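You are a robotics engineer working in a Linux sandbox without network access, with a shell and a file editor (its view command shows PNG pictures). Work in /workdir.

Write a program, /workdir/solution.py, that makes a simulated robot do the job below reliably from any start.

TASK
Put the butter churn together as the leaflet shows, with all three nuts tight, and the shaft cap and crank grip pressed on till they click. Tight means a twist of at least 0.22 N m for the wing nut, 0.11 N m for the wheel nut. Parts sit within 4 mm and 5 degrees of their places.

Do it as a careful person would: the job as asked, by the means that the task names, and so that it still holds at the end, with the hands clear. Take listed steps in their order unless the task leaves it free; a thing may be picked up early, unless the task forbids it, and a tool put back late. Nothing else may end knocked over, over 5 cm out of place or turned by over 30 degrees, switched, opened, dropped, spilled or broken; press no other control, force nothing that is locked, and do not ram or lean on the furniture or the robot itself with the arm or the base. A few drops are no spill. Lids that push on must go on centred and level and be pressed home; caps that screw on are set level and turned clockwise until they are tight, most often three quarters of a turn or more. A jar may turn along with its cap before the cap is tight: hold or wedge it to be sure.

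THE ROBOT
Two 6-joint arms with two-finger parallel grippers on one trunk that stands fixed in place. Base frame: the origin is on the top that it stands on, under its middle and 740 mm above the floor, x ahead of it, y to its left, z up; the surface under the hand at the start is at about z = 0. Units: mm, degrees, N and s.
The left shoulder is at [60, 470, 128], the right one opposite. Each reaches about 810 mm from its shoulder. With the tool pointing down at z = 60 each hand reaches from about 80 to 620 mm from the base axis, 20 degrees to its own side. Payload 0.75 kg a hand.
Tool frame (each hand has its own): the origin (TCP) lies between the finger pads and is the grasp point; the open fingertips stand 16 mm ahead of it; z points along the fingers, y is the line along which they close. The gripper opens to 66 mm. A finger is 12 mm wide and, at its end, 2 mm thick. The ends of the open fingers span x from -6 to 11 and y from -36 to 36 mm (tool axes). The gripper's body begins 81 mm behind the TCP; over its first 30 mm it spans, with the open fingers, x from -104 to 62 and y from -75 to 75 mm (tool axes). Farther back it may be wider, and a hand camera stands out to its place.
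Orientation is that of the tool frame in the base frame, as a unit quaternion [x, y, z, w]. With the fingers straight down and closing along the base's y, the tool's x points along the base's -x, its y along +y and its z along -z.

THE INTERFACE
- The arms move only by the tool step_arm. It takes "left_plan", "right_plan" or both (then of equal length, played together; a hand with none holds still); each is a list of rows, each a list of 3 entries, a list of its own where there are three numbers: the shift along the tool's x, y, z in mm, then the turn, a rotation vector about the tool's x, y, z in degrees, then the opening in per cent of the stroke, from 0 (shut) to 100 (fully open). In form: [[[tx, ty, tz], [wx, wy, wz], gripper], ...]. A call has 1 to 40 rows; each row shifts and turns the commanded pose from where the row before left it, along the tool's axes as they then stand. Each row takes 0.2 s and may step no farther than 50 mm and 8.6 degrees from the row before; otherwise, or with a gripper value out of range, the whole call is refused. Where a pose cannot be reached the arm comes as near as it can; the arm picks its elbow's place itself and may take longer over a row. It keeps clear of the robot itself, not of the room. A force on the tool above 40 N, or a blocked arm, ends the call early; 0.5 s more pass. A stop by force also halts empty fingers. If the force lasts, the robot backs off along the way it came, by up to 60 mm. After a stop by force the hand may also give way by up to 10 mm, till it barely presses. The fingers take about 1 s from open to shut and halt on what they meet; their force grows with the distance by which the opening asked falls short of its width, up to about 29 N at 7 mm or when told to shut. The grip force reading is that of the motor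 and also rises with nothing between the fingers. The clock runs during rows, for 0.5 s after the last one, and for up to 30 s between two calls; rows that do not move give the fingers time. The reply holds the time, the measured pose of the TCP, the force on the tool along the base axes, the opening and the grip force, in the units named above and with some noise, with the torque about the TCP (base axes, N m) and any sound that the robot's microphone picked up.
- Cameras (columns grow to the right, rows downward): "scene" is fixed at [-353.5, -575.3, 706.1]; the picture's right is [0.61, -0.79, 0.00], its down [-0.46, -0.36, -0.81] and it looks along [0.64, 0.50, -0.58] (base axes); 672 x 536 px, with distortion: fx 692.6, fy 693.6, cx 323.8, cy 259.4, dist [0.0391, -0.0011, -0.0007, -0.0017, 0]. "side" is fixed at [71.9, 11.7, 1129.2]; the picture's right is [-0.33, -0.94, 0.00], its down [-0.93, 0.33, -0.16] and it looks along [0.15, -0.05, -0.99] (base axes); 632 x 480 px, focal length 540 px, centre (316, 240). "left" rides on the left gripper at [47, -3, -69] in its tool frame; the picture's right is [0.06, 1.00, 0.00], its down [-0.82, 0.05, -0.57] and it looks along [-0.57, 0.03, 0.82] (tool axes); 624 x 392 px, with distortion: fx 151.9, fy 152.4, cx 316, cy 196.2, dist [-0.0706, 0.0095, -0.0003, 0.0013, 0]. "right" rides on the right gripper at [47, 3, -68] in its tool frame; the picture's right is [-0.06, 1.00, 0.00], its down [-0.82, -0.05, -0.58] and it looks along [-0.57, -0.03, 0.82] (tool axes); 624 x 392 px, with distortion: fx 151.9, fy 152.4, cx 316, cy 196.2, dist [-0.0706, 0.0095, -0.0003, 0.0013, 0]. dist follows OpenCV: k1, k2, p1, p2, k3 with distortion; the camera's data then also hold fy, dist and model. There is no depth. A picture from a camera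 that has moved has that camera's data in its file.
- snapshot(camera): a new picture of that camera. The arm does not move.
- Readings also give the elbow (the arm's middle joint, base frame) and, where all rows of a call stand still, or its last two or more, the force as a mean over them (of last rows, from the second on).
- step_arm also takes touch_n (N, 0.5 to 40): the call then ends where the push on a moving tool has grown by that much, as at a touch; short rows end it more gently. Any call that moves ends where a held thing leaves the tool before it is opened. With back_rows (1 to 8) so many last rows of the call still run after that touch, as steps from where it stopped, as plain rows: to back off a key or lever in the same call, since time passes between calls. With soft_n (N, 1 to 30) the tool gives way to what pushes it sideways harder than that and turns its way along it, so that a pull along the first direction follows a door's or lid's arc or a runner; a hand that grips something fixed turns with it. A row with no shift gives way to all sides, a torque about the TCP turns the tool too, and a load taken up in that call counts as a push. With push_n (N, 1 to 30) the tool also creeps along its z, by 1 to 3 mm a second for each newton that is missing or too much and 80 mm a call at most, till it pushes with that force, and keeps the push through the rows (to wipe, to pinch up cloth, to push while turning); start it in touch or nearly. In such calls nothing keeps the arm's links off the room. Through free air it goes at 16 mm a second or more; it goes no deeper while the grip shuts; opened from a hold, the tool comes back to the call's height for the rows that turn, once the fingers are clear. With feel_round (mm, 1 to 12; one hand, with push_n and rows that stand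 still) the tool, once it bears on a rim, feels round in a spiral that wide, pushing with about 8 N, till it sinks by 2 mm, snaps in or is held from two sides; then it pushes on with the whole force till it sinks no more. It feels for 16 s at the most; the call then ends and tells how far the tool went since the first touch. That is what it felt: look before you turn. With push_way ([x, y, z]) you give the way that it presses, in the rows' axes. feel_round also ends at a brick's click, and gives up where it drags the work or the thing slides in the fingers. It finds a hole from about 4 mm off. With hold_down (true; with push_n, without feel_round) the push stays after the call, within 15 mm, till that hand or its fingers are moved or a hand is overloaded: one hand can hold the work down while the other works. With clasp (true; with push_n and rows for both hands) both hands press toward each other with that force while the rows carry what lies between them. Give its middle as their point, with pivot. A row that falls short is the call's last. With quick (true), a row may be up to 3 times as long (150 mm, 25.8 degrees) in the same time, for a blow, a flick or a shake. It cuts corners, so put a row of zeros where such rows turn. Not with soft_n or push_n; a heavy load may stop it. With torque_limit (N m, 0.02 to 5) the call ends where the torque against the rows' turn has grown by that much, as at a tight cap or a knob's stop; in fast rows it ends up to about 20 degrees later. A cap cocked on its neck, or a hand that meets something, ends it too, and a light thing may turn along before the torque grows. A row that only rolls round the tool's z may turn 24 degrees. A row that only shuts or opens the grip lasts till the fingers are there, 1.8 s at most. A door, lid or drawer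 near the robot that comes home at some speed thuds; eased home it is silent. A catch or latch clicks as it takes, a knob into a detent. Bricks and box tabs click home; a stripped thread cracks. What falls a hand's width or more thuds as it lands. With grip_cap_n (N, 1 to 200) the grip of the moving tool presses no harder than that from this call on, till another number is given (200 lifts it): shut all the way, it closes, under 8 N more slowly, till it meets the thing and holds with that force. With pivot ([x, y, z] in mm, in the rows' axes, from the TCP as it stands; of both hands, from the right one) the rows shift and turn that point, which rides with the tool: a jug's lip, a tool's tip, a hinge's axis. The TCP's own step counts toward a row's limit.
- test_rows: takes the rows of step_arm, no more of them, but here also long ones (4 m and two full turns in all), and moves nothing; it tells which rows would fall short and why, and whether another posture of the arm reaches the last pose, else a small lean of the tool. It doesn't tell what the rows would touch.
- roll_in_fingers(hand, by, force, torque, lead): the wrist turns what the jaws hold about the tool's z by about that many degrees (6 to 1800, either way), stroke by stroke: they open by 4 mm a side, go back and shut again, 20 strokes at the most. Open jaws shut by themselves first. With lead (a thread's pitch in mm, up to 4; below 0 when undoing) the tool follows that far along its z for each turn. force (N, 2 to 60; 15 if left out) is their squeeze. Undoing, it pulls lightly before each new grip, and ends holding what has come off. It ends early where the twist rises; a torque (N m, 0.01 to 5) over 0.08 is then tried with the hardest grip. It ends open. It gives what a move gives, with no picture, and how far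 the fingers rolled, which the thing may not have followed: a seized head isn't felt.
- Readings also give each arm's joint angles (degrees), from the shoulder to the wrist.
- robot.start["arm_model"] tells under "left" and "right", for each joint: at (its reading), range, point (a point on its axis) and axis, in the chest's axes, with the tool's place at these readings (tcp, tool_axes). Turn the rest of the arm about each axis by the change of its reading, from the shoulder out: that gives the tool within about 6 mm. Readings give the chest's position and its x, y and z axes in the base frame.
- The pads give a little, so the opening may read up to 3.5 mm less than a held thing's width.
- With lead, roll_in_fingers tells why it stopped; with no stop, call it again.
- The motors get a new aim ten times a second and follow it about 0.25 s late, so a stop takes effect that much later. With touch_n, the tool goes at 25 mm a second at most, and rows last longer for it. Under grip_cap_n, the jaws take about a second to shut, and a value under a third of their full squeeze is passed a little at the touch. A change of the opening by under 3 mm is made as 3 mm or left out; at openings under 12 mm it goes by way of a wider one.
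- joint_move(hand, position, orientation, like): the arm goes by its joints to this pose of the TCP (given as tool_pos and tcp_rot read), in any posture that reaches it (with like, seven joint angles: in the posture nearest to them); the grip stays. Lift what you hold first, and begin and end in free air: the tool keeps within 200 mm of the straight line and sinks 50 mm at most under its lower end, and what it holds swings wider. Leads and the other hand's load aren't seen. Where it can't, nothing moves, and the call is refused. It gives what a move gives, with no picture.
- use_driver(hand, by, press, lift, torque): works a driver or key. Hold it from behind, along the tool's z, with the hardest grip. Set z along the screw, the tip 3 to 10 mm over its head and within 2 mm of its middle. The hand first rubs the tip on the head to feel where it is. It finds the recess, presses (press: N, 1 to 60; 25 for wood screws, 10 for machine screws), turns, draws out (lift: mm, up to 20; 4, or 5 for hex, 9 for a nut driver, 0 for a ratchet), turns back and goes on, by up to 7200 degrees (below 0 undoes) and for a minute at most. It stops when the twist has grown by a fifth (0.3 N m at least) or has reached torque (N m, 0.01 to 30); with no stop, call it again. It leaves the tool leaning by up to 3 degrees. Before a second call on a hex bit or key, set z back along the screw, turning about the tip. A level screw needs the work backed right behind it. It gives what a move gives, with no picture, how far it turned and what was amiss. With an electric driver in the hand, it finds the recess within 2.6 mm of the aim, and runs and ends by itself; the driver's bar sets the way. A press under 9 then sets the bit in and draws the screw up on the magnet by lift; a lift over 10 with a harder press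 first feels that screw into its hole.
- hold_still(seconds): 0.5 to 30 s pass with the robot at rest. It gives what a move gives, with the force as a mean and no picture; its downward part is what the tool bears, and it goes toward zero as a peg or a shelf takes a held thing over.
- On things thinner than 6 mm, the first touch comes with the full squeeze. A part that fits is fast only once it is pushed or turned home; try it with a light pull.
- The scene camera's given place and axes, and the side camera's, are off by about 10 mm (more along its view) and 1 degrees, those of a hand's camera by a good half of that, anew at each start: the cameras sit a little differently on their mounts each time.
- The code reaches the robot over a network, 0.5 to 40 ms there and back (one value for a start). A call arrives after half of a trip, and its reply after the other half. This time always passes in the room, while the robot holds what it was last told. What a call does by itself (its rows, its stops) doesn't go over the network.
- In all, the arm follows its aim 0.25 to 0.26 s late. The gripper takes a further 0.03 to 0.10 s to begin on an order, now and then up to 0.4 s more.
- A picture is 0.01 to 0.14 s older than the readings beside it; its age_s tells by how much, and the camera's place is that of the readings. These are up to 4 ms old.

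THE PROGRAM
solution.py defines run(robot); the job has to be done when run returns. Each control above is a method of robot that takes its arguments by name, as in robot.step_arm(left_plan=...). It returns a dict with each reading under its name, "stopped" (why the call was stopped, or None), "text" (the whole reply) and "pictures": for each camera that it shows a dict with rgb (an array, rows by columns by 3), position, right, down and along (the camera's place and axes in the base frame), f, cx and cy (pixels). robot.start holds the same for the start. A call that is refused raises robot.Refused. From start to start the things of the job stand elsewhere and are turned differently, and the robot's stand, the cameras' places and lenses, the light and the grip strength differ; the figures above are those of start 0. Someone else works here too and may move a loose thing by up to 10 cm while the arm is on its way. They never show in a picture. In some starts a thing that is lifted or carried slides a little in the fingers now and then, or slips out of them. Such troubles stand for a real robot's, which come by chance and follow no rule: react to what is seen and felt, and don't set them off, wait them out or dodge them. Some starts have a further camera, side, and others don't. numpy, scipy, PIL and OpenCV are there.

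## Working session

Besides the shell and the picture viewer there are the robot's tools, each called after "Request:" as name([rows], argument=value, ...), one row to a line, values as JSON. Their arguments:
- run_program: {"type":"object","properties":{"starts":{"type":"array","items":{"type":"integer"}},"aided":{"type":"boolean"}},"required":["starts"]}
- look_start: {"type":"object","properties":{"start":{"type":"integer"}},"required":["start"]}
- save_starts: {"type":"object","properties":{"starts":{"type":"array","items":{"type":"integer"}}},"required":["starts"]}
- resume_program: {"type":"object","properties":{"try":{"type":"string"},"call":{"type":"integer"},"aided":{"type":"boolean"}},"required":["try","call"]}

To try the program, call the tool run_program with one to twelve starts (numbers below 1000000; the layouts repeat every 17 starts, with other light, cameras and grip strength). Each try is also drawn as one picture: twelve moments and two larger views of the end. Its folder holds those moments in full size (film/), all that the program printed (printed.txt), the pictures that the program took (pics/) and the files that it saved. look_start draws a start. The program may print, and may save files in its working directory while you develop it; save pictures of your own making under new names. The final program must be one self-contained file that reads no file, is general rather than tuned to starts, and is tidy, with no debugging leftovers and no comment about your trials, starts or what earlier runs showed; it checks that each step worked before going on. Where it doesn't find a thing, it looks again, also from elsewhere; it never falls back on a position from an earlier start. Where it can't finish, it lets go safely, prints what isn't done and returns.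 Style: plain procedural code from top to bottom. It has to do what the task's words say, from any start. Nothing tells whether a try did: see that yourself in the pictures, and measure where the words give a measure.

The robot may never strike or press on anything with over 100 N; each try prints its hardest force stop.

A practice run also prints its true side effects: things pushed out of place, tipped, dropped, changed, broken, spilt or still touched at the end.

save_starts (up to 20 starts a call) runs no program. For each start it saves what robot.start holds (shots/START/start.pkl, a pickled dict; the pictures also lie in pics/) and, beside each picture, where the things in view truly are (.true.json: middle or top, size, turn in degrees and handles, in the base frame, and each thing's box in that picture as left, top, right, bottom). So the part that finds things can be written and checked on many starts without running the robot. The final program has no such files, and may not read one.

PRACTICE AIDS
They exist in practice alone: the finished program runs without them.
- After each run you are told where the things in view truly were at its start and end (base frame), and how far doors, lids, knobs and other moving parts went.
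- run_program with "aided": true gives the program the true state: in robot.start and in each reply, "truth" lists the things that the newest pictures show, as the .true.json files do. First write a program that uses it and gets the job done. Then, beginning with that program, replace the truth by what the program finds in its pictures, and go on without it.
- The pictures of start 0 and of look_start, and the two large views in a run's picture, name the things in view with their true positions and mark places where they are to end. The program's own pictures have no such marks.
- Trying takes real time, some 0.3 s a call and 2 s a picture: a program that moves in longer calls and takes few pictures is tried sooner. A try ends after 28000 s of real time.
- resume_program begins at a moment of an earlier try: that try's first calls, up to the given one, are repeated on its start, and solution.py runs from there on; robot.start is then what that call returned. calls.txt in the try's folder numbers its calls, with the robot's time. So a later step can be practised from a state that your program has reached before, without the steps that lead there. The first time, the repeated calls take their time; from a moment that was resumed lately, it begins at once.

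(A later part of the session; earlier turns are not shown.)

```bash
cd /workdir; cat src/h_seat.py src/i_screw.py
```

```text
# ---------------------------------------------------------------- putting a part in its place

# Where each part belongs: the part that it sits on, its place in that one's axes (one for each of its kind), and how
# far above its place it first meets something.
PLACES = {
    "jar": ("base", [(0, 0, 10)], 5.5),
    "shaft": ("jar", [(0, 0, 7)], 24.5),
    "paddle": ("shaft", [(0, 0, 30), (0, 0, 60)], None),
    "seal": ("jar", [(0, 0, 101)], 11),
    "lid": ("base", [(0, 0, 125)], 23),
    "wing nut": ("lid", [(STUD, 0, 14), (-STUD, 0, 14)], 12),
    "cork": ("lid", [(0, CORK_HOLE, 2.5)], 11.5),
    "pinion": ("shaft", [(0, 0, 134)], None),
    "cap": ("shaft", [(0, 0, 151)], None),
    "spacer": ("lid", [(0, AXLE, 14)], 41),
    "wheel": ("lid", [(0, AXLE, 26)], 29),
    "wheel nut": ("lid", [(0, AXLE, 47)], 12),
    "grip": ("wheel", [(CRANK, 0, 12)], 15),
}
SHAFT_LENGTH = 157.5
NUTS = ("wing nut", "wheel nut")


def lid_yaw():
    """The lid's turn on the studs that has its axle on the far side."""
    axes = named("base").axes
    return bearing(axes[:, 0]) + 180 * (axes[0, 1] < 0)


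def seat_of(part):
    """Where a part belongs as the churn stands now: its place, the mouth where it starts on, and the turns that fit."""
    host, places, entry = PLACES[part.name]
    host, shaft = named(host), named("shaft")
    p = host.p + host.axes @ places[part.slot]
    mouth = shaft.p + SHAFT_LENGTH * shaft.axes[:, 2] if entry is None or part.name == "lid" else p + entry * UP
    if part.name == "lid":
        yaws = [lid_yaw(), lid_yaw() + 180]
    elif part.name in ("paddle", "pinion"):
        yaws = bearing(shaft.axes[:, 0]) + np.arange(0, 360, 90)
    elif part.name == "wheel":
        pinion = named("pinion")
        line = bearing(p - pinion.p)
        tooth = wrap(bearing(pinion.axes[:, 0]) + 18 - line, 36)
        yaws = line - tooth * 10 / 32 + 11.25 * np.array([8, -8, 6, -6, 4, -4, 2, -2, 0])
    else:
        yaws = range(0, 360, 15)
    return Record(p=p, mouth=mouth, turns=[rot_z(yaw) for yaw in yaws])


def best_turn(arm, part, grasp, seat, balls):
    """The cost and the axes of the handiest turn in which a grasp can bring the part to its seat, or None."""
    lowest = at_height(seat.p, release_level(part, seat))
    rise = max(seat.mouth[2] + 15 - lowest[2], grasp.rise + 10, 125 * (part.name == "shaft"))
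    costs = [strain_of_pose(arm, *holding_pose(grasp, lowest, axes), rise, grasp.opening, balls, 0.5) for axes in seat.turns]
    extra = 100 if part.name == "lid" else 1.5 if part.name == "wheel" else 0
    return min(((cost + extra * n, n, axes) for n, (cost, axes) in enumerate(zip(costs, seat.turns)) if cost is not None), default=None)


def release_level(part, seat):
    """The paddles slide the last of their way down the shaft by themselves."""
    return max(seat.p[2], 94) if part.name == "paddle" else seat.p[2]


def plan_fitting(arm, part, seat):
    """A grasp that suits both ends of the part's way: its cost, the arm and the grasp; or None."""
    pitches = (0,) if part.name in NUTS else PITCHES + (40,) * (part.name == "shaft")
    balls, best = things(but=part), None
    for grasp in ranked_grasps(arm, part, pitches):
        if best and best[0] < grasp.cost + 2:
            break
        turn = None if part.name == "paddle" and grasp.in_hand[0] < 0 else best_turn(arm, part, grasp, seat, balls)
        if turn and (best is None or turn[0] + grasp.cost < best[0]):
            best = turn[0] + grasp.cost, arm, grasp
    return best


def fetch(part, seat):
    """Takes the part with the hand that can best put it on; first brings it within reach, or stands it up, if need be."""
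    for _ in range(5):
        examine(part)
        if part.p[2] < 9 and not part.in_holder and not can_be_taken(part) and make_room(part):
            continue
        plans = [plan for arm in world.arms for plan in [upright(part) and plan_fitting(arm, part, seat)] if plan]
        if plans:
            _, arm, grasp = min(plans, key=lambda plan: plan[0])
            take(arm, part, grasp)
            return arm
        spots = free_spots(part, [np.array([np.r_[named("base").p, 110]])])
        handy = [spot for spot in spots if norm((spot - world.worker.shoulder)[:2]) < 560]
        plan = (plan_shifting(part, handy, lambda rest: not upright(rest) or plan_fitting(world.worker, rest, seat))
                or plan_shifting(part, sorted(spots, key=lambda spot: norm(spot - world.worker.shoulder)),
                                 lambda rest: not upright(part) or norm(rest.p - part.p) > 30))
        if not plan:
            break
        shift_part(part, *plan)
    raise Trouble("the %s cannot be taken" % part.name)


def gauge(view, parts):
    """How far a view shows fitted parts from where they are taken to be."""
    tracks = [track for part in parts for track in edge_tracks([view], part.shape, part.p, part.axes,
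                                                               neighbours(part), part.p, np.eye(3))]
    total, stiffness = np.zeros(3), np.array([0.5, 0.5, 8.0])
    for reach in (3, 2, 2) if tracks else ():
        shifted = [(slopes, pixels + motion[:, :, :3] @ total, normals, motion) for slopes, pixels, normals, motion in tracks]
        misfit, weight, change = edge_misfits(shifted, reach)
        a, step = change[:, :3], np.zeros(3)
        for _ in range(3):
            w = weight / (1 + ((misfit - a @ step) / 0.6) ** 2) / 1.5 ** 2
            step = np.linalg.solve(a.T @ (a * w[:, None]) + np.diag(stiffness), a.T @ (w * misfit) - total * stiffness)
        total += step
    return at_height(total, 0)


def landmarks(part):
    """The fitted parts by which a part is lined up with its mouth."""
    names = {"jar": ["base"], "shaft": ["jar"], "paddle": ["shaft"], "seal": ["jar", "base"], "lid": ["base", "seal"],
             "wing nut": ["lid", "base"], "pinion": ["lid", "shaft"], "cap": ["lid", "pinion", "shaft"],
             "wheel nut": ["lid", "wheel"], "grip": ["lid", "wheel"]}.get(part.name, ["lid"])
    return [named(name) for name in names]


def lower_to(arm, z, step=4.0):
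    shift(arm, (z - arm.held.p[2]) * UP, step=step)
    carry_along(arm)


def feel_for_mouth(arm):
    """Lets the held part feel round for the mouth that it stands on."""
    take_readings(world.robot.step_arm(**{arm.name + "_plan": [[[0, 0, 0], [0, 0, 0], 0]] * 3}, push_n=5, feel_round=3,
                                       push_way=(-arm.axes[2]).tolist()))
    arm.aim, arm.aim_known = arm.q.copy(), False
    note('felt', world.reply["stopped"])
    check_hold(arm)
    carry_along(arm)


def start_on(arm, part, seat, axes):
    """Lines the held part up over its mouth by sight and lowers it till it has entered; gives up if it has slid."""
    hover = seat.mouth + 5 * UP
    travel(arm, *holding_pose(part, hover + 15 * UP, axes))
    for attempt in range(4):
        settle(arm, *holding_pose(part, hover + 4 * UP, axes), 1.5, part.in_hand, tries=2)
        view = look(arm)
        measure_hold(arm, view)
        if has_slid(part):
            move_to(arm, arm.p + 15 * UP)
            return False
        if part.name == "jar" and refit(Record(**vars(named("base")), stands_for=named("base")), [view], 1) < 0.2:
            raise Trouble("the base is not where it was")
        off = gauge(view, landmarks(part))
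        miss = settle(arm, *holding_pose(part, hover + off, axes), 0.45, part.in_hand)
        carry_along(arm)
        note('gauge', off, 'miss', miss, seen(part.name))
        entered = max(seat.mouth[2] - 3, seat.p[2] + 1.5 + 1.5 * (part.name == "cap"))
        lower_to(arm, max(seat.mouth[2] - 7, seat.p[2] - 3))
        note('entered', part.p - seat.mouth, arm.force)
        if part.p[2] > entered and attempt > 0:
            feel_for_mouth(arm)
            note('after feeling', part.p - seat.mouth, arm.force)
        if part.p[2] < entered:
            return True
        relax(arm)
        move_to(arm, arm.p + 12 * UP)
    raise Trouble("the %s does not go on" % part.name)


def line_lid_up(arm, lid, seat, axes):
    """With the lid on the shaft, brings its holes over the studs."""
    lower_to(arm, seat.p[2] + PLACES["lid"][2] + 5)
    view = look(arm)
    measure_hold(arm, view)
    shift(arm, at_height(seat.p + gauge(view, [named("base")]) - lid.p, 0), rot_vector(axes @ lid.axes.T) * UP)
    carry_along(arm)


def put_on(arm, part, seat):
    """Brings the held part down into its place, as far as it will go; the hand keeps hold of it."""
    for slides in range(3):
        turn = best_turn(arm, part, part.grasp, seat, things(but=part))
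        if turn is None:
            raise Trouble("the %s cannot be brought to its place" % part.name)
        axes = turn[2]
        if part.name in NUTS:
            axes = rot_z(joints_for(arm, *holding_pose(part, seat.p, axes))[5] + 150) @ axes
        if start_on(arm, part, seat, axes):
            break
        if part.name in NUTS or slides == 2:
            raise Trouble("the %s has slid in the fingers" % part.name)
    if part.name == "lid":
        line_lid_up(arm, part, seat, axes)
    if part.name not in NUTS:
        lower_to(arm, release_level(part, seat) - 3, 6)
    note('down', part.p - seat.p, arm.force)


# ---------------------------------------------------------------- screwing and pressing

# For each nut: the thread's pitch, and the twist in N m, beyond the wrist's own friction, at which it is left.
THREADS = {"wing nut": (1.25, 0.45), "wheel nut": (1.0, 0.2)}


def wind(arm, nut, angle, pitch, pace, **options):
    """Takes the hand clockwise round the nut's axis, pace degrees a row, sinking by pitch a turn; gives the angle made."""
    count, roll = int(abs(angle) / pace) + 1, arm.q[5]
    joints = np.array([joints_for(arm, *holding_pose(nut.grasp, sunk(nut, pitch * a / 360), rot_z(-a) @ nut.axes))
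                       for a in np.linspace(0, angle, count + 1)])
    joints[:, 5] = np.unwrap(joints[:, 5], period=360)
    stopped = drive(arm, arm.aim + joints[1:] - joints[0], still=1, **options)
    return arm.q[5] - roll, stopped


def sunk(nut, by):
    return at_height(nut.p, max(nut.p[2] - by, nut.floor))


def turn_nut(arm, nut, angle, pace, **options):
    pitch = THREADS[nut.name][0]
    made, stopped = wind(arm, nut, angle, pitch, pace, **options)
    nut.p, nut.axes = sunk(nut, pitch * made / 360), rot_z(-made) @ nut.axes
    return made, stopped


def holds_nut(arm, nut):
    return nut.grasp.width - 6 < arm.opening < nut.grasp.width + 3


def close_on_nut(arm, nut):
    """Lines the open fingers up with a nut on its thread, by sight, and shuts them on it."""
    for _ in range(3):
        nut.p, nut.axes, support = fit([look(arm)], nut.shape, nut.p, nut.axes, [2, 2, 0.2, 0, 0, nut.shape.period / 3])
        nut.p = sunk(nut, 0)
        p, axes = holding_pose(nut.grasp, nut.p, nut.axes)
        for share in (1, 0.7, 0.7, 0.5):
            turn = rot_vector(axes @ arm.axes.T)
            if norm(p - arm.p) < 1.7 and norm(turn) < 4:
                break
            shift(arm, share * (p - arm.p), turn, still=1)
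        set_fingers(arm, 0)
        note('afresh', arm.opening, '%.1f' % arm.q[5], (nut.p - arm.p) @ arm.axes, '%.2f' % support, nut.p, seen(nut.name))
        if holds_nut(arm, nut):
            return
        set_fingers(arm, 2 * nut.shape.radius + 7)
    leave_nut(arm, nut)
    raise Trouble("the %s is not on its thread" % nut.name)


def grip_afresh(arm, nut):
    set_fingers(arm, 2 * nut.shape.radius + 7)
    back = (arm.q[5] + 150) // nut.shape.period * nut.shape.period
    wind(arm, nut, -back, 0, 7)
    nut.axes = rot_z(back) @ nut.axes
    close_on_nut(arm, nut)


def twist(arm):
    return world.reply[arm.name + "_moment"][2]


def screw(arm, nut, most):
    """Turns a nut on by so many degrees at most, in small steps once it drags; tells whether it has become tight."""
    tight = THREADS[nut.name][1]
    total, idle, dragging = 0, [0.14], 0
    while total < most - 10:
        if arm.q[5] > (160 if dragging else 110) or not holds_nut(arm, nut):
            grip_afresh(arm, nut)
        if dragging:
            total += max(turn_nut(arm, nut, 4, 4)[0], 1)
            dragging = 15 if twist(arm) > np.median(idle) + 0.1 else dragging - 1
            note('  ', twist(arm), arm.opening)
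            if twist(arm) > np.median(idle) + tight and holds_nut(arm, nut):
                return True
            continue
        pace = 7 if nut.p[2] > nut.floor + 2 else 4.8
        made, stopped = turn_nut(arm, nut, min(150 - arm.q[5], most - total), pace, torque_limit=0.5 * tight)
        total += max(made, 10)
        note('stroke %.0f' % total, bool(stopped), twist(arm))
        if stopped or twist(arm) > np.median(idle) + 0.1:
            dragging = 15
        else:
            idle.append(twist(arm))
    return False


def reach_for_nut(nut):
    """Shuts the fingers of a hand on a nut that is on its thread; gives the arm."""
    choices = [(arm is not world.worker, joints_for(arm, grasp.p, grasp.axes)[5], arm, grasp)
               for arm in world.arms for grasp in ranked_grasps(arm, nut, [0])]
    if not choices:
        raise Trouble("the %s cannot be reached" % nut.name)
    _, _, arm, nut.grasp = min(choices, key=lambda choice: choice[:2])
    make_way(arm)
    set_fingers(arm, 2 * nut.shape.radius + 7)
    travel(arm, nut.grasp.p + 30 * UP, nut.grasp.axes)
    move_to(arm, nut.grasp.p, nut.grasp.axes, 8)
    close_on_nut(arm, nut)
    return arm


def leave_nut(arm, nut):
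    relax(arm)
    set_fingers(arm, 2 * nut.shape.radius + 7)
    move_to(arm, arm.p + 40 * UP)


def poise(at, opening, yaws):
    """The handiest arm and pose with the fingertips at a point of the churn."""
    balls = things()
    poses = [(arm, at - axes @ [PAD, 0, 16], axes, pitch) for arm in world.arms for pitch in (0, 10, 20) for yaw in yaws
             for axes in [facing(yaw, pitch)]]
    costs = [strain_of_pose(arm, p + 14 * UP, axes, 14, opening, balls, -5) for arm, p, axes, _ in poses]
    costs = [(cost + 2 * pitch + 20 * (arm is not world.worker) + 0.1 * norm(rot_vector(axes @ arm.axes.T)), n)
             for n, (cost, (arm, _, axes, pitch)) in enumerate(zip(costs, poses)) if cost is not None]
    if not costs:
        raise Trouble("the top of the churn cannot be reached")
    arm, p, axes, _ = poses[min(costs)[1]]
    make_way(arm)
    set_fingers(arm, opening)
    travel(arm, p + 22 * UP, axes)
    return arm, p, axes


def press(part, force):
    """Presses down on a part's top with the shut fingertips, harder and harder till it clicks."""
    top, clicks = part.p + part.axes[:, 2] * (part.shape.height - 10), world.clicks
    arm, p, axes = poise(top, 0, range(0, 360, 15))
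    settle(arm, p + 7 * UP, axes, 0.8, tries=4)
    shift(arm, -8 * UP)
    for _ in range(force // 4):
        if world.clicks > clicks or drive(arm, [arm.aim + strain(arm, -4 * UP, top)], still=2):
            break
        note('press', arm.p - p, arm.force, world.clicks)
    relax(arm)
    move_to(arm, p + 25 * UP, axes, 8)


def rock_wheel(wheel):
    """Nudges the crank pin to and fro, so that the wheel's teeth drop in between the pinion's."""
    pin = wheel.p + wheel.axes @ [CRANK, 0, 19]
    out = bearing(pin - wheel.p)
    arm, p, axes = poise(pin, 14, (out, out + 180))
    settle(arm, p + 14 * UP, axes, 1.0, tries=3)
    shift(arm, p - arm.p)
    for side in (1, -1, 0):
        move_to(arm, p + polar(13 * side, out + 90), axes, 1.5)
    move_to(arm, p + 25 * UP, axes, 8)
```

```bash
cd /workdir; cat src/j_survey.py src/k_find.py
```

```text
# ---------------------------------------------------------------- the first look round

HIGH = 350
# Poses of the hand: bearing and distance from the shoulder, height, yaw, pitch and roll.
MAIN_POSES = ((0, 280, 230, 60, 0, 0), (0, 480, 230, 0, 20, 0), (-15, 400, 260, -90, 0, 15), (-20, 520, 225, 40, 25, 0),
              (-30, 300, 225, -40, -12, 0), (-40, 450, 240, 90, 0, -15), (-45, 540, 225, -20, 15, 10), (-55, 330, 260, 20, 10, 18),
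              (-62, 500, 225, -80, 5, 0), (-70, 540, 230, 60, 12, -12), (-80, 380, 225, 110, 0, 0), (-90, 280, 240, -30, 15, -15))
BACK_POSES = ((-105, 360, 230, 20, 15, 0), (-120, 420, 230, -40, 20, 0), (-130, 300, 240, 30, 10, 0), (-150, 300, 230, 70, 15, 0))
LEAFLET_POSES = ((-62, 400, HIGH, 50, 10), (-33, 390, HIGH, -3, 32))
LEAFLET_LEAN, LEAFLET_WIDTH, LEAFLET_HEIGHT = 0.5, 430, 280


def survey_pose(arm, out, radius, z, yaw=0, pitch=0, roll=0):
    """A pose given for the left arm, by its bearing and distance from the shoulder; mirrored for the right one."""
    side = np.sign(arm.shoulder[1])
    axes = rot_z(side * out) @ rot_y(-pitch) @ rot_x(side * roll) @ facing(side * yaw)
    return at_height(arm.shoulder + polar(radius, side * out), z), axes


def rise(arm):
    """Lifts the hand straight up over everything, leaning it outward where the reach ends."""
    path, out = [], bearing(arm.p - arm.shoulder)
    for z in np.linspace(arm.p[2], max(HIGH, arm.p[2]), 8)[1:]:
        for pitch in range(0, 60, 2):
            axes = rot_z(out) @ rot_y(-pitch) @ rot_z(-out) @ arm.axes
            if within_reach(arm, at_height(arm.p, z), axes, 590):
                path.append(joints_for(arm, at_height(arm.p, z), axes))
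                break
    follow(arm, path)


def go_high(arm, p, axes):
    goal = joints_for(arm, p, axes)
    path = np.linspace(arm.q, goal, int(abs(goal - arm.q).max() / 10) + 2)[1:]
    if follow(arm, [(raised(arm, q, HIGH) or [q])[-1] for q in path], 45):
        raise Trouble(world.reply["stopped"])


def track_corners(first, second):
    """Rays to the corners that two pictures from nearly the same place share."""
    one, two = (cv2.cvtColor(view.rgb, cv2.COLOR_RGB2GRAY) for view in (first, second))
    corners = cv2.goodFeaturesToTrack(one, 900, 0.01, 4)
    there, found, _ = cv2.calcOpticalFlowPyrLK(one, two, corners, None, winSize=(13, 13), maxLevel=3)
    back = cv2.calcOpticalFlowPyrLK(two, one, there, None, winSize=(13, 13), maxLevel=3)[0]
    good = (found[:, 0] > 0) & (norm(back - corners)[:, 0] < 0.7)
    return (first, camera_rays(first, corners[good])), (second, camera_rays(second, there[good]))


def leaflet_tracks(arm):
    """Corners seen in pairs of pictures from high up."""
    tracks = []
    for out, *rest in LEAFLET_POSES:
        pair = []
        for step in (0, 4.5):
            go_high(arm, *survey_pose(arm, out + step, *rest))
            pair.append(look(arm))
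        tracks.append(track_corners(*pair))
    go_high(arm, *survey_pose(arm, 0, 250, HIGH))
    return tracks


def triangulate(one, two):
    (first, a), (second, b) = one, two
    a, b = a @ first.frame.T, b @ second.frame.T
    across = np.cross(a, b)
    size = np.maximum(norm(across), 1e-6)
    depth = (np.cross(second.eye - first.eye, b) * across).sum(1) / size ** 2
    good = (depth > 60) & (abs(across @ (second.eye - first.eye)) / size < 0.01 * depth)
    return (first.eye + a * depth[:, None])[good]


def find_leaflet(tracks, slack):
    """Finds the leaning sheet among the corners that stand above the table, and marks it and its stand as obstacles."""
    points = np.vstack([triangulate(*track) for track in tracks])
    points = points[(points[:, 2] > 40) & (points[:, 2] < LEAFLET_HEIGHT + slack) & (norm(points[:, :2] - [300, 0]) < 600)]
    best = np.zeros(0, int), 0, 0
    for yaw in range(-100, 101):
        offsets = points @ polar(1, yaw, -LEAFLET_LEAN)
        counts = (abs(offsets - offsets[:, None]) < slack).sum(1)
        if len(points) and counts.max() > len(best[0]):
            near = np.flatnonzero(abs(offsets - offsets[counts.argmax()]) < slack)
            best = near, yaw, np.median(offsets[near])
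    near, yaw, offset = best
    if len(near) < 40:
        raise Trouble("the leaflet's stand is not found")
    along = points[near] @ polar(1, yaw + 90)
    middle = np.percentile(along[abs(along - np.median(along)) < LEAFLET_WIDTH * 0.8], [1.5, 98.5]).mean()
    side = LEAFLET_WIDTH / 2 - 10
    balls = [rod((22 + LEAFLET_LEAN * z, -side, z), (22 + LEAFLET_LEAN * z, side, z), 20, 28) for z in range(0, LEAFLET_HEIGHT, 25)]
    balls += [rod((150, y, 0), (150, y, 250), 20, 40) for y in (-150, 150)] + [rod((x, -side, -10), (x, side, -10), 20, 50) for x in (70, 120, 170)]
    world.leaflet_balls = moved(np.vstack(balls), rot_z(yaw) @ [offset, middle, 0], rot_z(yaw)) + [0, 0, 0, 2 * slack - 12]
    note('leaflet', len(points), len(near), yaw, offset, middle)


def survey_views(arm, poses, margin):
    """Pictures from these poses, or from as much above them as the obstacles ask for."""
    views = []
    for pose in poses:
        low = joints_for(arm, *survey_pose(arm, *pose))
        for q in [low] + raised(arm, low, HIGH):
            path = (within_reach(arm, *true_pose(arm, q), 599) and clearance(arm, q, obstacles(arm)) > margin
                    and route(arm, arm.q, q, margin))
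            if path:
                if follow(arm, path, 45):
                    raise Trouble(world.reply["stopped"])
                views.append(look(arm))
                find_table(views[-1])
                break
    return views


# ---------------------------------------------------------------- finding the parts

# The range of each part's colour against the table's, in logarithms: lightness, red over green, green over blue.
BRASS = (-0.95, 0.1), (0.1, 0.35), (0.4, 1.1)
PALE_WOOD = (-0.35, 0.2), (0.1, 0.25), (0.19, 0.38)
COLOURS = {
    "base": ((-0.5, -0.1), (-0.26, -0.13), (0.03, 0.14)),
    "lid": PALE_WOOD,
    "seal": ((-0.6, -0.1), (0.4, 0.9), (0.22, 0.55)),
    "wheel": ((-0.8, -0.1), (0.55, 1.4), (-0.05, 0.16)),
    "jar": ((-0.2, 0.0), (-0.12, -0.04), (-0.01, 0.03)),
    "paddle": ((-1.1, 0.1), (0.1, 0.27), (0.2, 0.45)),
    "holder": PALE_WOOD,
    "grip": ((-1.3, -0.4), (0.12, 0.4), (0.02, 0.18)),
    "cork": ((-0.4, 0.15), (0.15, 0.28), (0.26, 0.42)),
    "pinion": BRASS,
    "wing nut": BRASS,
    "spacer": ((-1.5, -0.4), (-0.05, 0.04), (-0.06, 0.04)),
    "cap": ((0.14, 0.7), (-0.04, 0.04), (-0.04, 0.04)),
    "wheel nut": ((-0.7, 0.5), (-0.04, 0.04), (-0.05, 0.04)),
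}
BARE_TABLE = (-0.06, 0.06), (-0.02, 0.02), (-0.02, 0.02)
SHADED_TABLE = (-0.3, 0.12), (-0.03, 0.03), (-0.03, 0.03)
# The other ways in which parts may rest than upright: their axes and the height of their origin.
LYING = {"wing nut": [(rot_x(90), 7.8)], "grip": [(rot_y(86), 7.5)]}


def open_pixels(view):
    """The pixels of a view that neither the hand nor the jar hides."""
    mask, jar = np.zeros(view.rgb.shape[:2], np.uint8), named("jar")
    mask[2:175, 2:-2] = 1
    if jar.found:
        rims = project(view, moved(jar.shape.balls, jar.p, jar.axes)[:, :3])
        cv2.fillPoly(mask, [cv2.convexHull(rims.astype(np.int32))], 0)
    return mask


def top_view(views):
    """The table as seen from above, in colours against the table's own: the median of the five best views of each cell."""
    grid = MAP + np.float32([0, 0, 7])
    layers, weights = np.full((5,) + MAP.shape, np.inf, np.float32), np.zeros((5,) + MAP.shape[:2], np.float32)
    for view in views:
        pixels, distance = project(view, grid), norm(grid - view.eye)
        shown = sample(open_pixels(view), pixels) * (distance < 1.9 * view.eye[2])
        tones = np.log(view.rgb.astype(np.float32) + 6) - np.float32(view.table_light + view.table_hue)
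        weight = shown * view.eye[2] ** 2 / distance ** 4
        better = weight > weights.min(0)
        cells = (weights.argmin(0)[better], *np.nonzero(better))
        layers[cells], weights[cells] = sample(tones, pixels)[better], weight[better]
    count = (weights > 0).sum(0)
    tones = np.take_along_axis(np.sort(layers, 0), ((count - 1).clip(0) // 2)[None, ..., None], 0)[0]
    tones[count == 0] = -3
    light = tones.mean(2)
    grey = np.float32((abs(tones - light[..., None]).max(2) < 0.04) & (abs(light) < 0.6))
    around = masked_blur(light, grey, 10)
    around = masked_blur(light, grey * (abs(light - around) < 0.1), 8)
    return np.dstack([light - around, tones[..., 0] - tones[..., 1], tones[..., 1] - tones[..., 2]])


def likeness(top, colour):
    """How well each cell of the top view agrees with a range of colours, from 0 to 1."""
    low, high = np.float32(colour).T
    slack = np.float32([0.03, 0.006, 0.006]) + 0.12 * np.minimum(abs(low), abs(high))
    return np.exp(-0.5 * ((np.maximum(np.maximum(low - top, top - high), 0) / slack) ** 2).sum(2))


def silhouette(shape, p, axes, half):
    """The cells round the origin that a part covers."""
    marks = np.arange(-3 * half - 1, 3 * half + 2) * CELL / 3
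    points = np.stack(np.meshgrid(marks, marks, [2.0, 7.0, 12.0], indexing="ij"), -1)
    covered = inside(shape, (points.reshape(-1, 3) - p) @ axes).reshape(points.shape[:3]).any(2)
    return cv2.resize(np.float32(covered), (2 * half + 1,) * 2, interpolation=cv2.INTER_AREA)


def free_cells():
    """The cells of the map that no known thing covers."""
    free = np.ones(MAP.shape[:2], np.float32)
    feet = [hoop(105, 0, 8, arm.shoulder[:2]) for arm in world.arms] + [hoop(60, 0, 8, (-10, 0)), world.leaflet_balls]
    for balls in feet + [footprint(part) for part in world.parts if part.found]:
        outline = cv2.convexHull(np.round(map_pixels(balls)).astype(np.int32))
        cv2.fillPoly(free, [outline], 0)
        cv2.polylines(free, [outline], True, 0, 5)
    return free


def candidates(part, axes, z, top, count):
    """The likeliest poses in the top view of a part that rests in this way, each with its score."""
    shape = world.shapes.get(part.name + " from afar", part.shape)
    p = at_height(-axes[:, 2] * (shape.height - 10) / 2, z)
    half = int(max(shape.radius, 25) / CELL) + 12
    body = silhouette(shape, p, axes, half)
    away = ndimage.distance_transform_edt(body < 0.3) * CELL - {"jar": 14, "paddle": 7}.get(part.name, 0)
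    rim = np.float32((away > 3) & (away < 11))
    like = likeness(top, COLOURS[part.name]) * (1 - likeness(top, BARE_TABLE)) * free_cells()
    unlike = np.maximum(like, 0.6 * (1 - likeness(top, SHADED_TABLE)))
    period = 360 if axes[2, 2] < 0.9 else shape.period * (shape.radius > 44 or part.name == "wing nut")
    yaws, scores = np.arange(0, max(period, 1), 6 if shape.radius > 60 else 15), []
    for yaw in yaws:
        turn = cv2.getRotationMatrix2D((half, half), float(yaw), 1)
        within, around = (cv2.warpAffine(k, turn, k.shape) / k.sum() for k in (body, rim))
        scores.append(cv2.filter2D(like, -1, within) - cv2.filter2D(unlike, -1, around))
    score, found = np.max(scores, 0), []
    while len(found) < count and score.max() > 0.05:
        cell = np.unravel_index(score.argmax(), score.shape)
        turn = rot_z(yaws[np.argmax([s[cell] for s in scores])])
        found.append(Record(name=part.name, shape=shape, p=MAP[cell] + turn @ p, axes=turn @ axes, score=score[cell]))
        score[norm(MAP - MAP[cell]) < max(1.2 * shape.radius, 22)] = -1
    return found


def nearest_views(views, p, count):
    """The views that show a point of the table best."""
    shown = [view for view in views for u, v in [project(view, p)] if 20 < u < view.rgb.shape[1] - 20 and 15 < v < 170]
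    return sorted(shown, key=lambda view: norm(view.eye - p))[:count]


def refit_either_way(part, views, spread):
    """Fits a part as it is taken to lie and, where that may be mistaken, also turned about."""
    turns = range(0, 360, 30) if part.name == "wheel" else (0, 180) if part.name == "lid" or not upright(part) else (0,)
    guesses = [Record(**{**vars(part), "p": middle(part) + rot_z(turn) @ (part.p - middle(part)),
                         "axes": rot_z(turn) @ part.axes, "stands_for": part}) for turn in turns]
    supports = [refit(guess, views, spread) for guess in guesses]
    best = guesses[int(np.argmax(supports))]
    part.p, part.axes = best.p, best.axes
    return max(supports)


def find_parts(views, wanted):
    """Finds parts by their colour and outline from above, and proves each by its edges in the views."""
    for part in wanted:
        part.found = False
    if named("shaft").in_holder:
        named("shaft").found = named("holder").found
    top = top_view(views)
    for part in wanted:
        rests = [(np.eye(3), 0)] + LYING.get(part.name, [])
        guesses, proven = [guess for rest in rests for guess in candidates(part, *rest, top, 8)], []
        for guess in sorted(guesses, key=lambda guess: -guess.score)[:3 if part.shape.radius > 50 else 8]:
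            near = nearest_views(views, middle(guess), 6)
            guess.support = refit_either_way(guess, near, {"jar": 8, "paddle": 9, "wheel nut": 14}.get(part.name, 4))
            merit = guess.score + 2.5 * guess.support - 0.4 * sum(norm(guess.p - p) < 15 for p in part.looked_at)
            note('guess', part.name, guess.p, '%.2f %.2f' % (guess.score, guess.support), len(near))
            if guess.support > 0.2 and sample(free_cells(), map_pixels(middle(guess))) > 0.5:
                proven.append((merit, len(proven), guess))
                if merit > 1.8:
                    break
        if proven:
            guess = max(proven)[2]
            part.p, part.axes, part.support, part.found = guess.p, guess.axes, guess.support, True
        if proven and part.name == "jar":
            top = top_view(views)
        if proven and part.name == "holder" and named("shaft").in_holder:
            named("shaft").p, named("shaft").found = part.p + 4 * UP, True


def search(wanted):
    """Looks for parts again: first round the place where they were, then all over the table from new places."""
    for turn, count in ((0, 6), (5, 32), (-5, 32)):
        poses = [(arm, (out + turn, radius, z, yaw + 5 * turn, pitch, roll))
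                 for arm in world.arms for out, radius, z, yaw, pitch, roll in MAIN_POSES + BACK_POSES]
        nearness = [min(norm((survey_pose(arm, *pose)[0] - part.p)[:2]) for part in wanted) for arm, pose in poses]
        poses = [poses[n] for n in sorted(np.argsort(nearness)[:count])]
        views = []
        for arm in world.arms:
            if any(owner is arm for owner, _ in poses):
                make_way(arm)
                views += survey_views(arm, [pose for owner, pose in poses if owner is arm], 20)
        find_parts(views, wanted)
        wanted = [part for part in wanted if not part.found]
        if not wanted:
            return
    raise Trouble("the %s is not to be found" % wanted[0].name)


def survey():
    """Finds the leaflet's stand, calibrates both arms and finds all parts."""
    for arm in world.arms:
        reset_aim(arm)
        rise(arm)
    for arm in world.arms:
        go_high(arm, *survey_pose(arm, 0, 250, HIGH))
    tracks = [track for arm in world.arms for track in leaflet_tracks(arm)]
    find_leaflet(tracks, 25)
    views = []
    for arm in world.arms:
        views += survey_views(arm, MAIN_POSES, 20) + survey_views(arm, BACK_POSES, 30)
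        park(arm)
    gap = calibrate(views, ((16, 1), (10, 2), (4, 4)))
    note('calibrated', len(views), gap)
    if gap > 3:
        raise Trouble("the arms cannot be calibrated")
    for track in tracks:
        for view, _ in track:
            place_camera(view)
    find_leaflet(tracks, 7)
    wanted = [part for part in world.parts if part.name in COLOURS]
    find_parts(views, wanted)
    if not all(part.found for part in wanted):
        search([part for part in wanted if not part.found])
    for part in wanted:
        if part.support < 0.35:
            examine(part)
    corners = [part.p for part in world.parts] + [arm.shoulder for arm in world.arms]
    world.table = cv2.convexHull(np.float32(corners)[:, :2].copy())


def examine(part):
    """Fits a loose part to pictures from close by; searches for it where it is gone."""
    for _ in range(3):
        holder = named("holder") if part.name == "shaft" and part.in_holder else part
        if not (part.found and holder.found):
            search([holder])
        arm = nearest_arm(part.p)
        make_way(arm)
        if holder is not part:
            views = look_round(arm, part.p + 110 * UP, 140, (30, 45), (-40, 40))
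            support = refit(holder, views, 3)
            part.p, part.axes, _ = fit(views, part.shape, holder.p + 4 * UP, part.axes, [1, 1, 0, 1, 1, 30])
        else:
            views = look_round(arm, middle(part), 92 + 0.8 * part.shape.radius + 0.6 * part.shape.height, (55, 68, 42), (-35, 35))
            support = fit_closely(part, views)
        note('examine', part.name, len(views), part.p, part.axes[:, 2], bearing(part.axes[:, 0]), '%.2f' % support, seen(part.name))
        if support > 0.3:
            if part.name == "pinion":
                find_square(part, views + look_round(arm, part.p + 16 * UP, 78, (70, 60), (-45, 45)))
            return
        holder.found = False
        holder.looked_at.append(holder.p)
    raise Trouble("the %s cannot be made out" % part.name)


def fit_closely(part, views):
    """Fits a resting part, first by its plain shape and then by its teeth where it has any; gives the support."""
    if part.name + " from afar" not in world.shapes:
        return refit_either_way(part, views, 3.5)
    plain = Record(**{**vars(part), "shape": world.shapes[part.name + " from afar"], "stands_for": part})
    support = refit(plain, views, 4)
    spread = [2.5, 2.5, 0, 0, 0, 4] if part.name == "wheel" else [1, 1, 0, 0, 0, 15]
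    part.p, part.axes, fine = fit(views, part.shape, plain.p, plain.axes, spread, neighbours(part))
    if part.name == "wheel":
        find_pin(part, views)
    note('plain, fine', support, fine)
    return max(support, fine)


def find_pin(wheel, views):
    """Turns the wheel's model on by whole teeth till its crank pin agrees with the views."""
    turns = [rot_z(11.25 * k) @ wheel.axes for k in range(-16, 16)]
    supports = [fit(views, world.shapes["crank pin"], wheel.p, axes, [0.3, 0.3, 0, 0, 0, 0.5], search=False)[2] for axes in turns]
    note('pin', np.argmax(supports) - 16, np.sort(supports)[-3:])
    wheel.axes = turns[int(np.argmax(supports))]


def find_square(pinion, views):
    """Turns the pinion's model on by whole teeth till its square hole agrees with the views."""
    pinion.p, pinion.axes, _ = fit(views, pinion.shape, pinion.p, pinion.axes, [0.7, 0.7, 0.5, 0, 0, 4], neighbours(pinion))
    turns = [rot_z(36 * k) @ pinion.axes for k in range(5)]
    supports = [fit(views, world.shapes["pinion's hole"], pinion.p, axes, [0.2, 0.2, 0.2, 0, 0, 0.3], search=False)[2] for axes in turns]
    pinion.axes = turns[int(np.argmax(supports))]
    note('square', len(views), np.array(supports), bearing(pinion.axes[:, 0]), seen('pinion'))
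```

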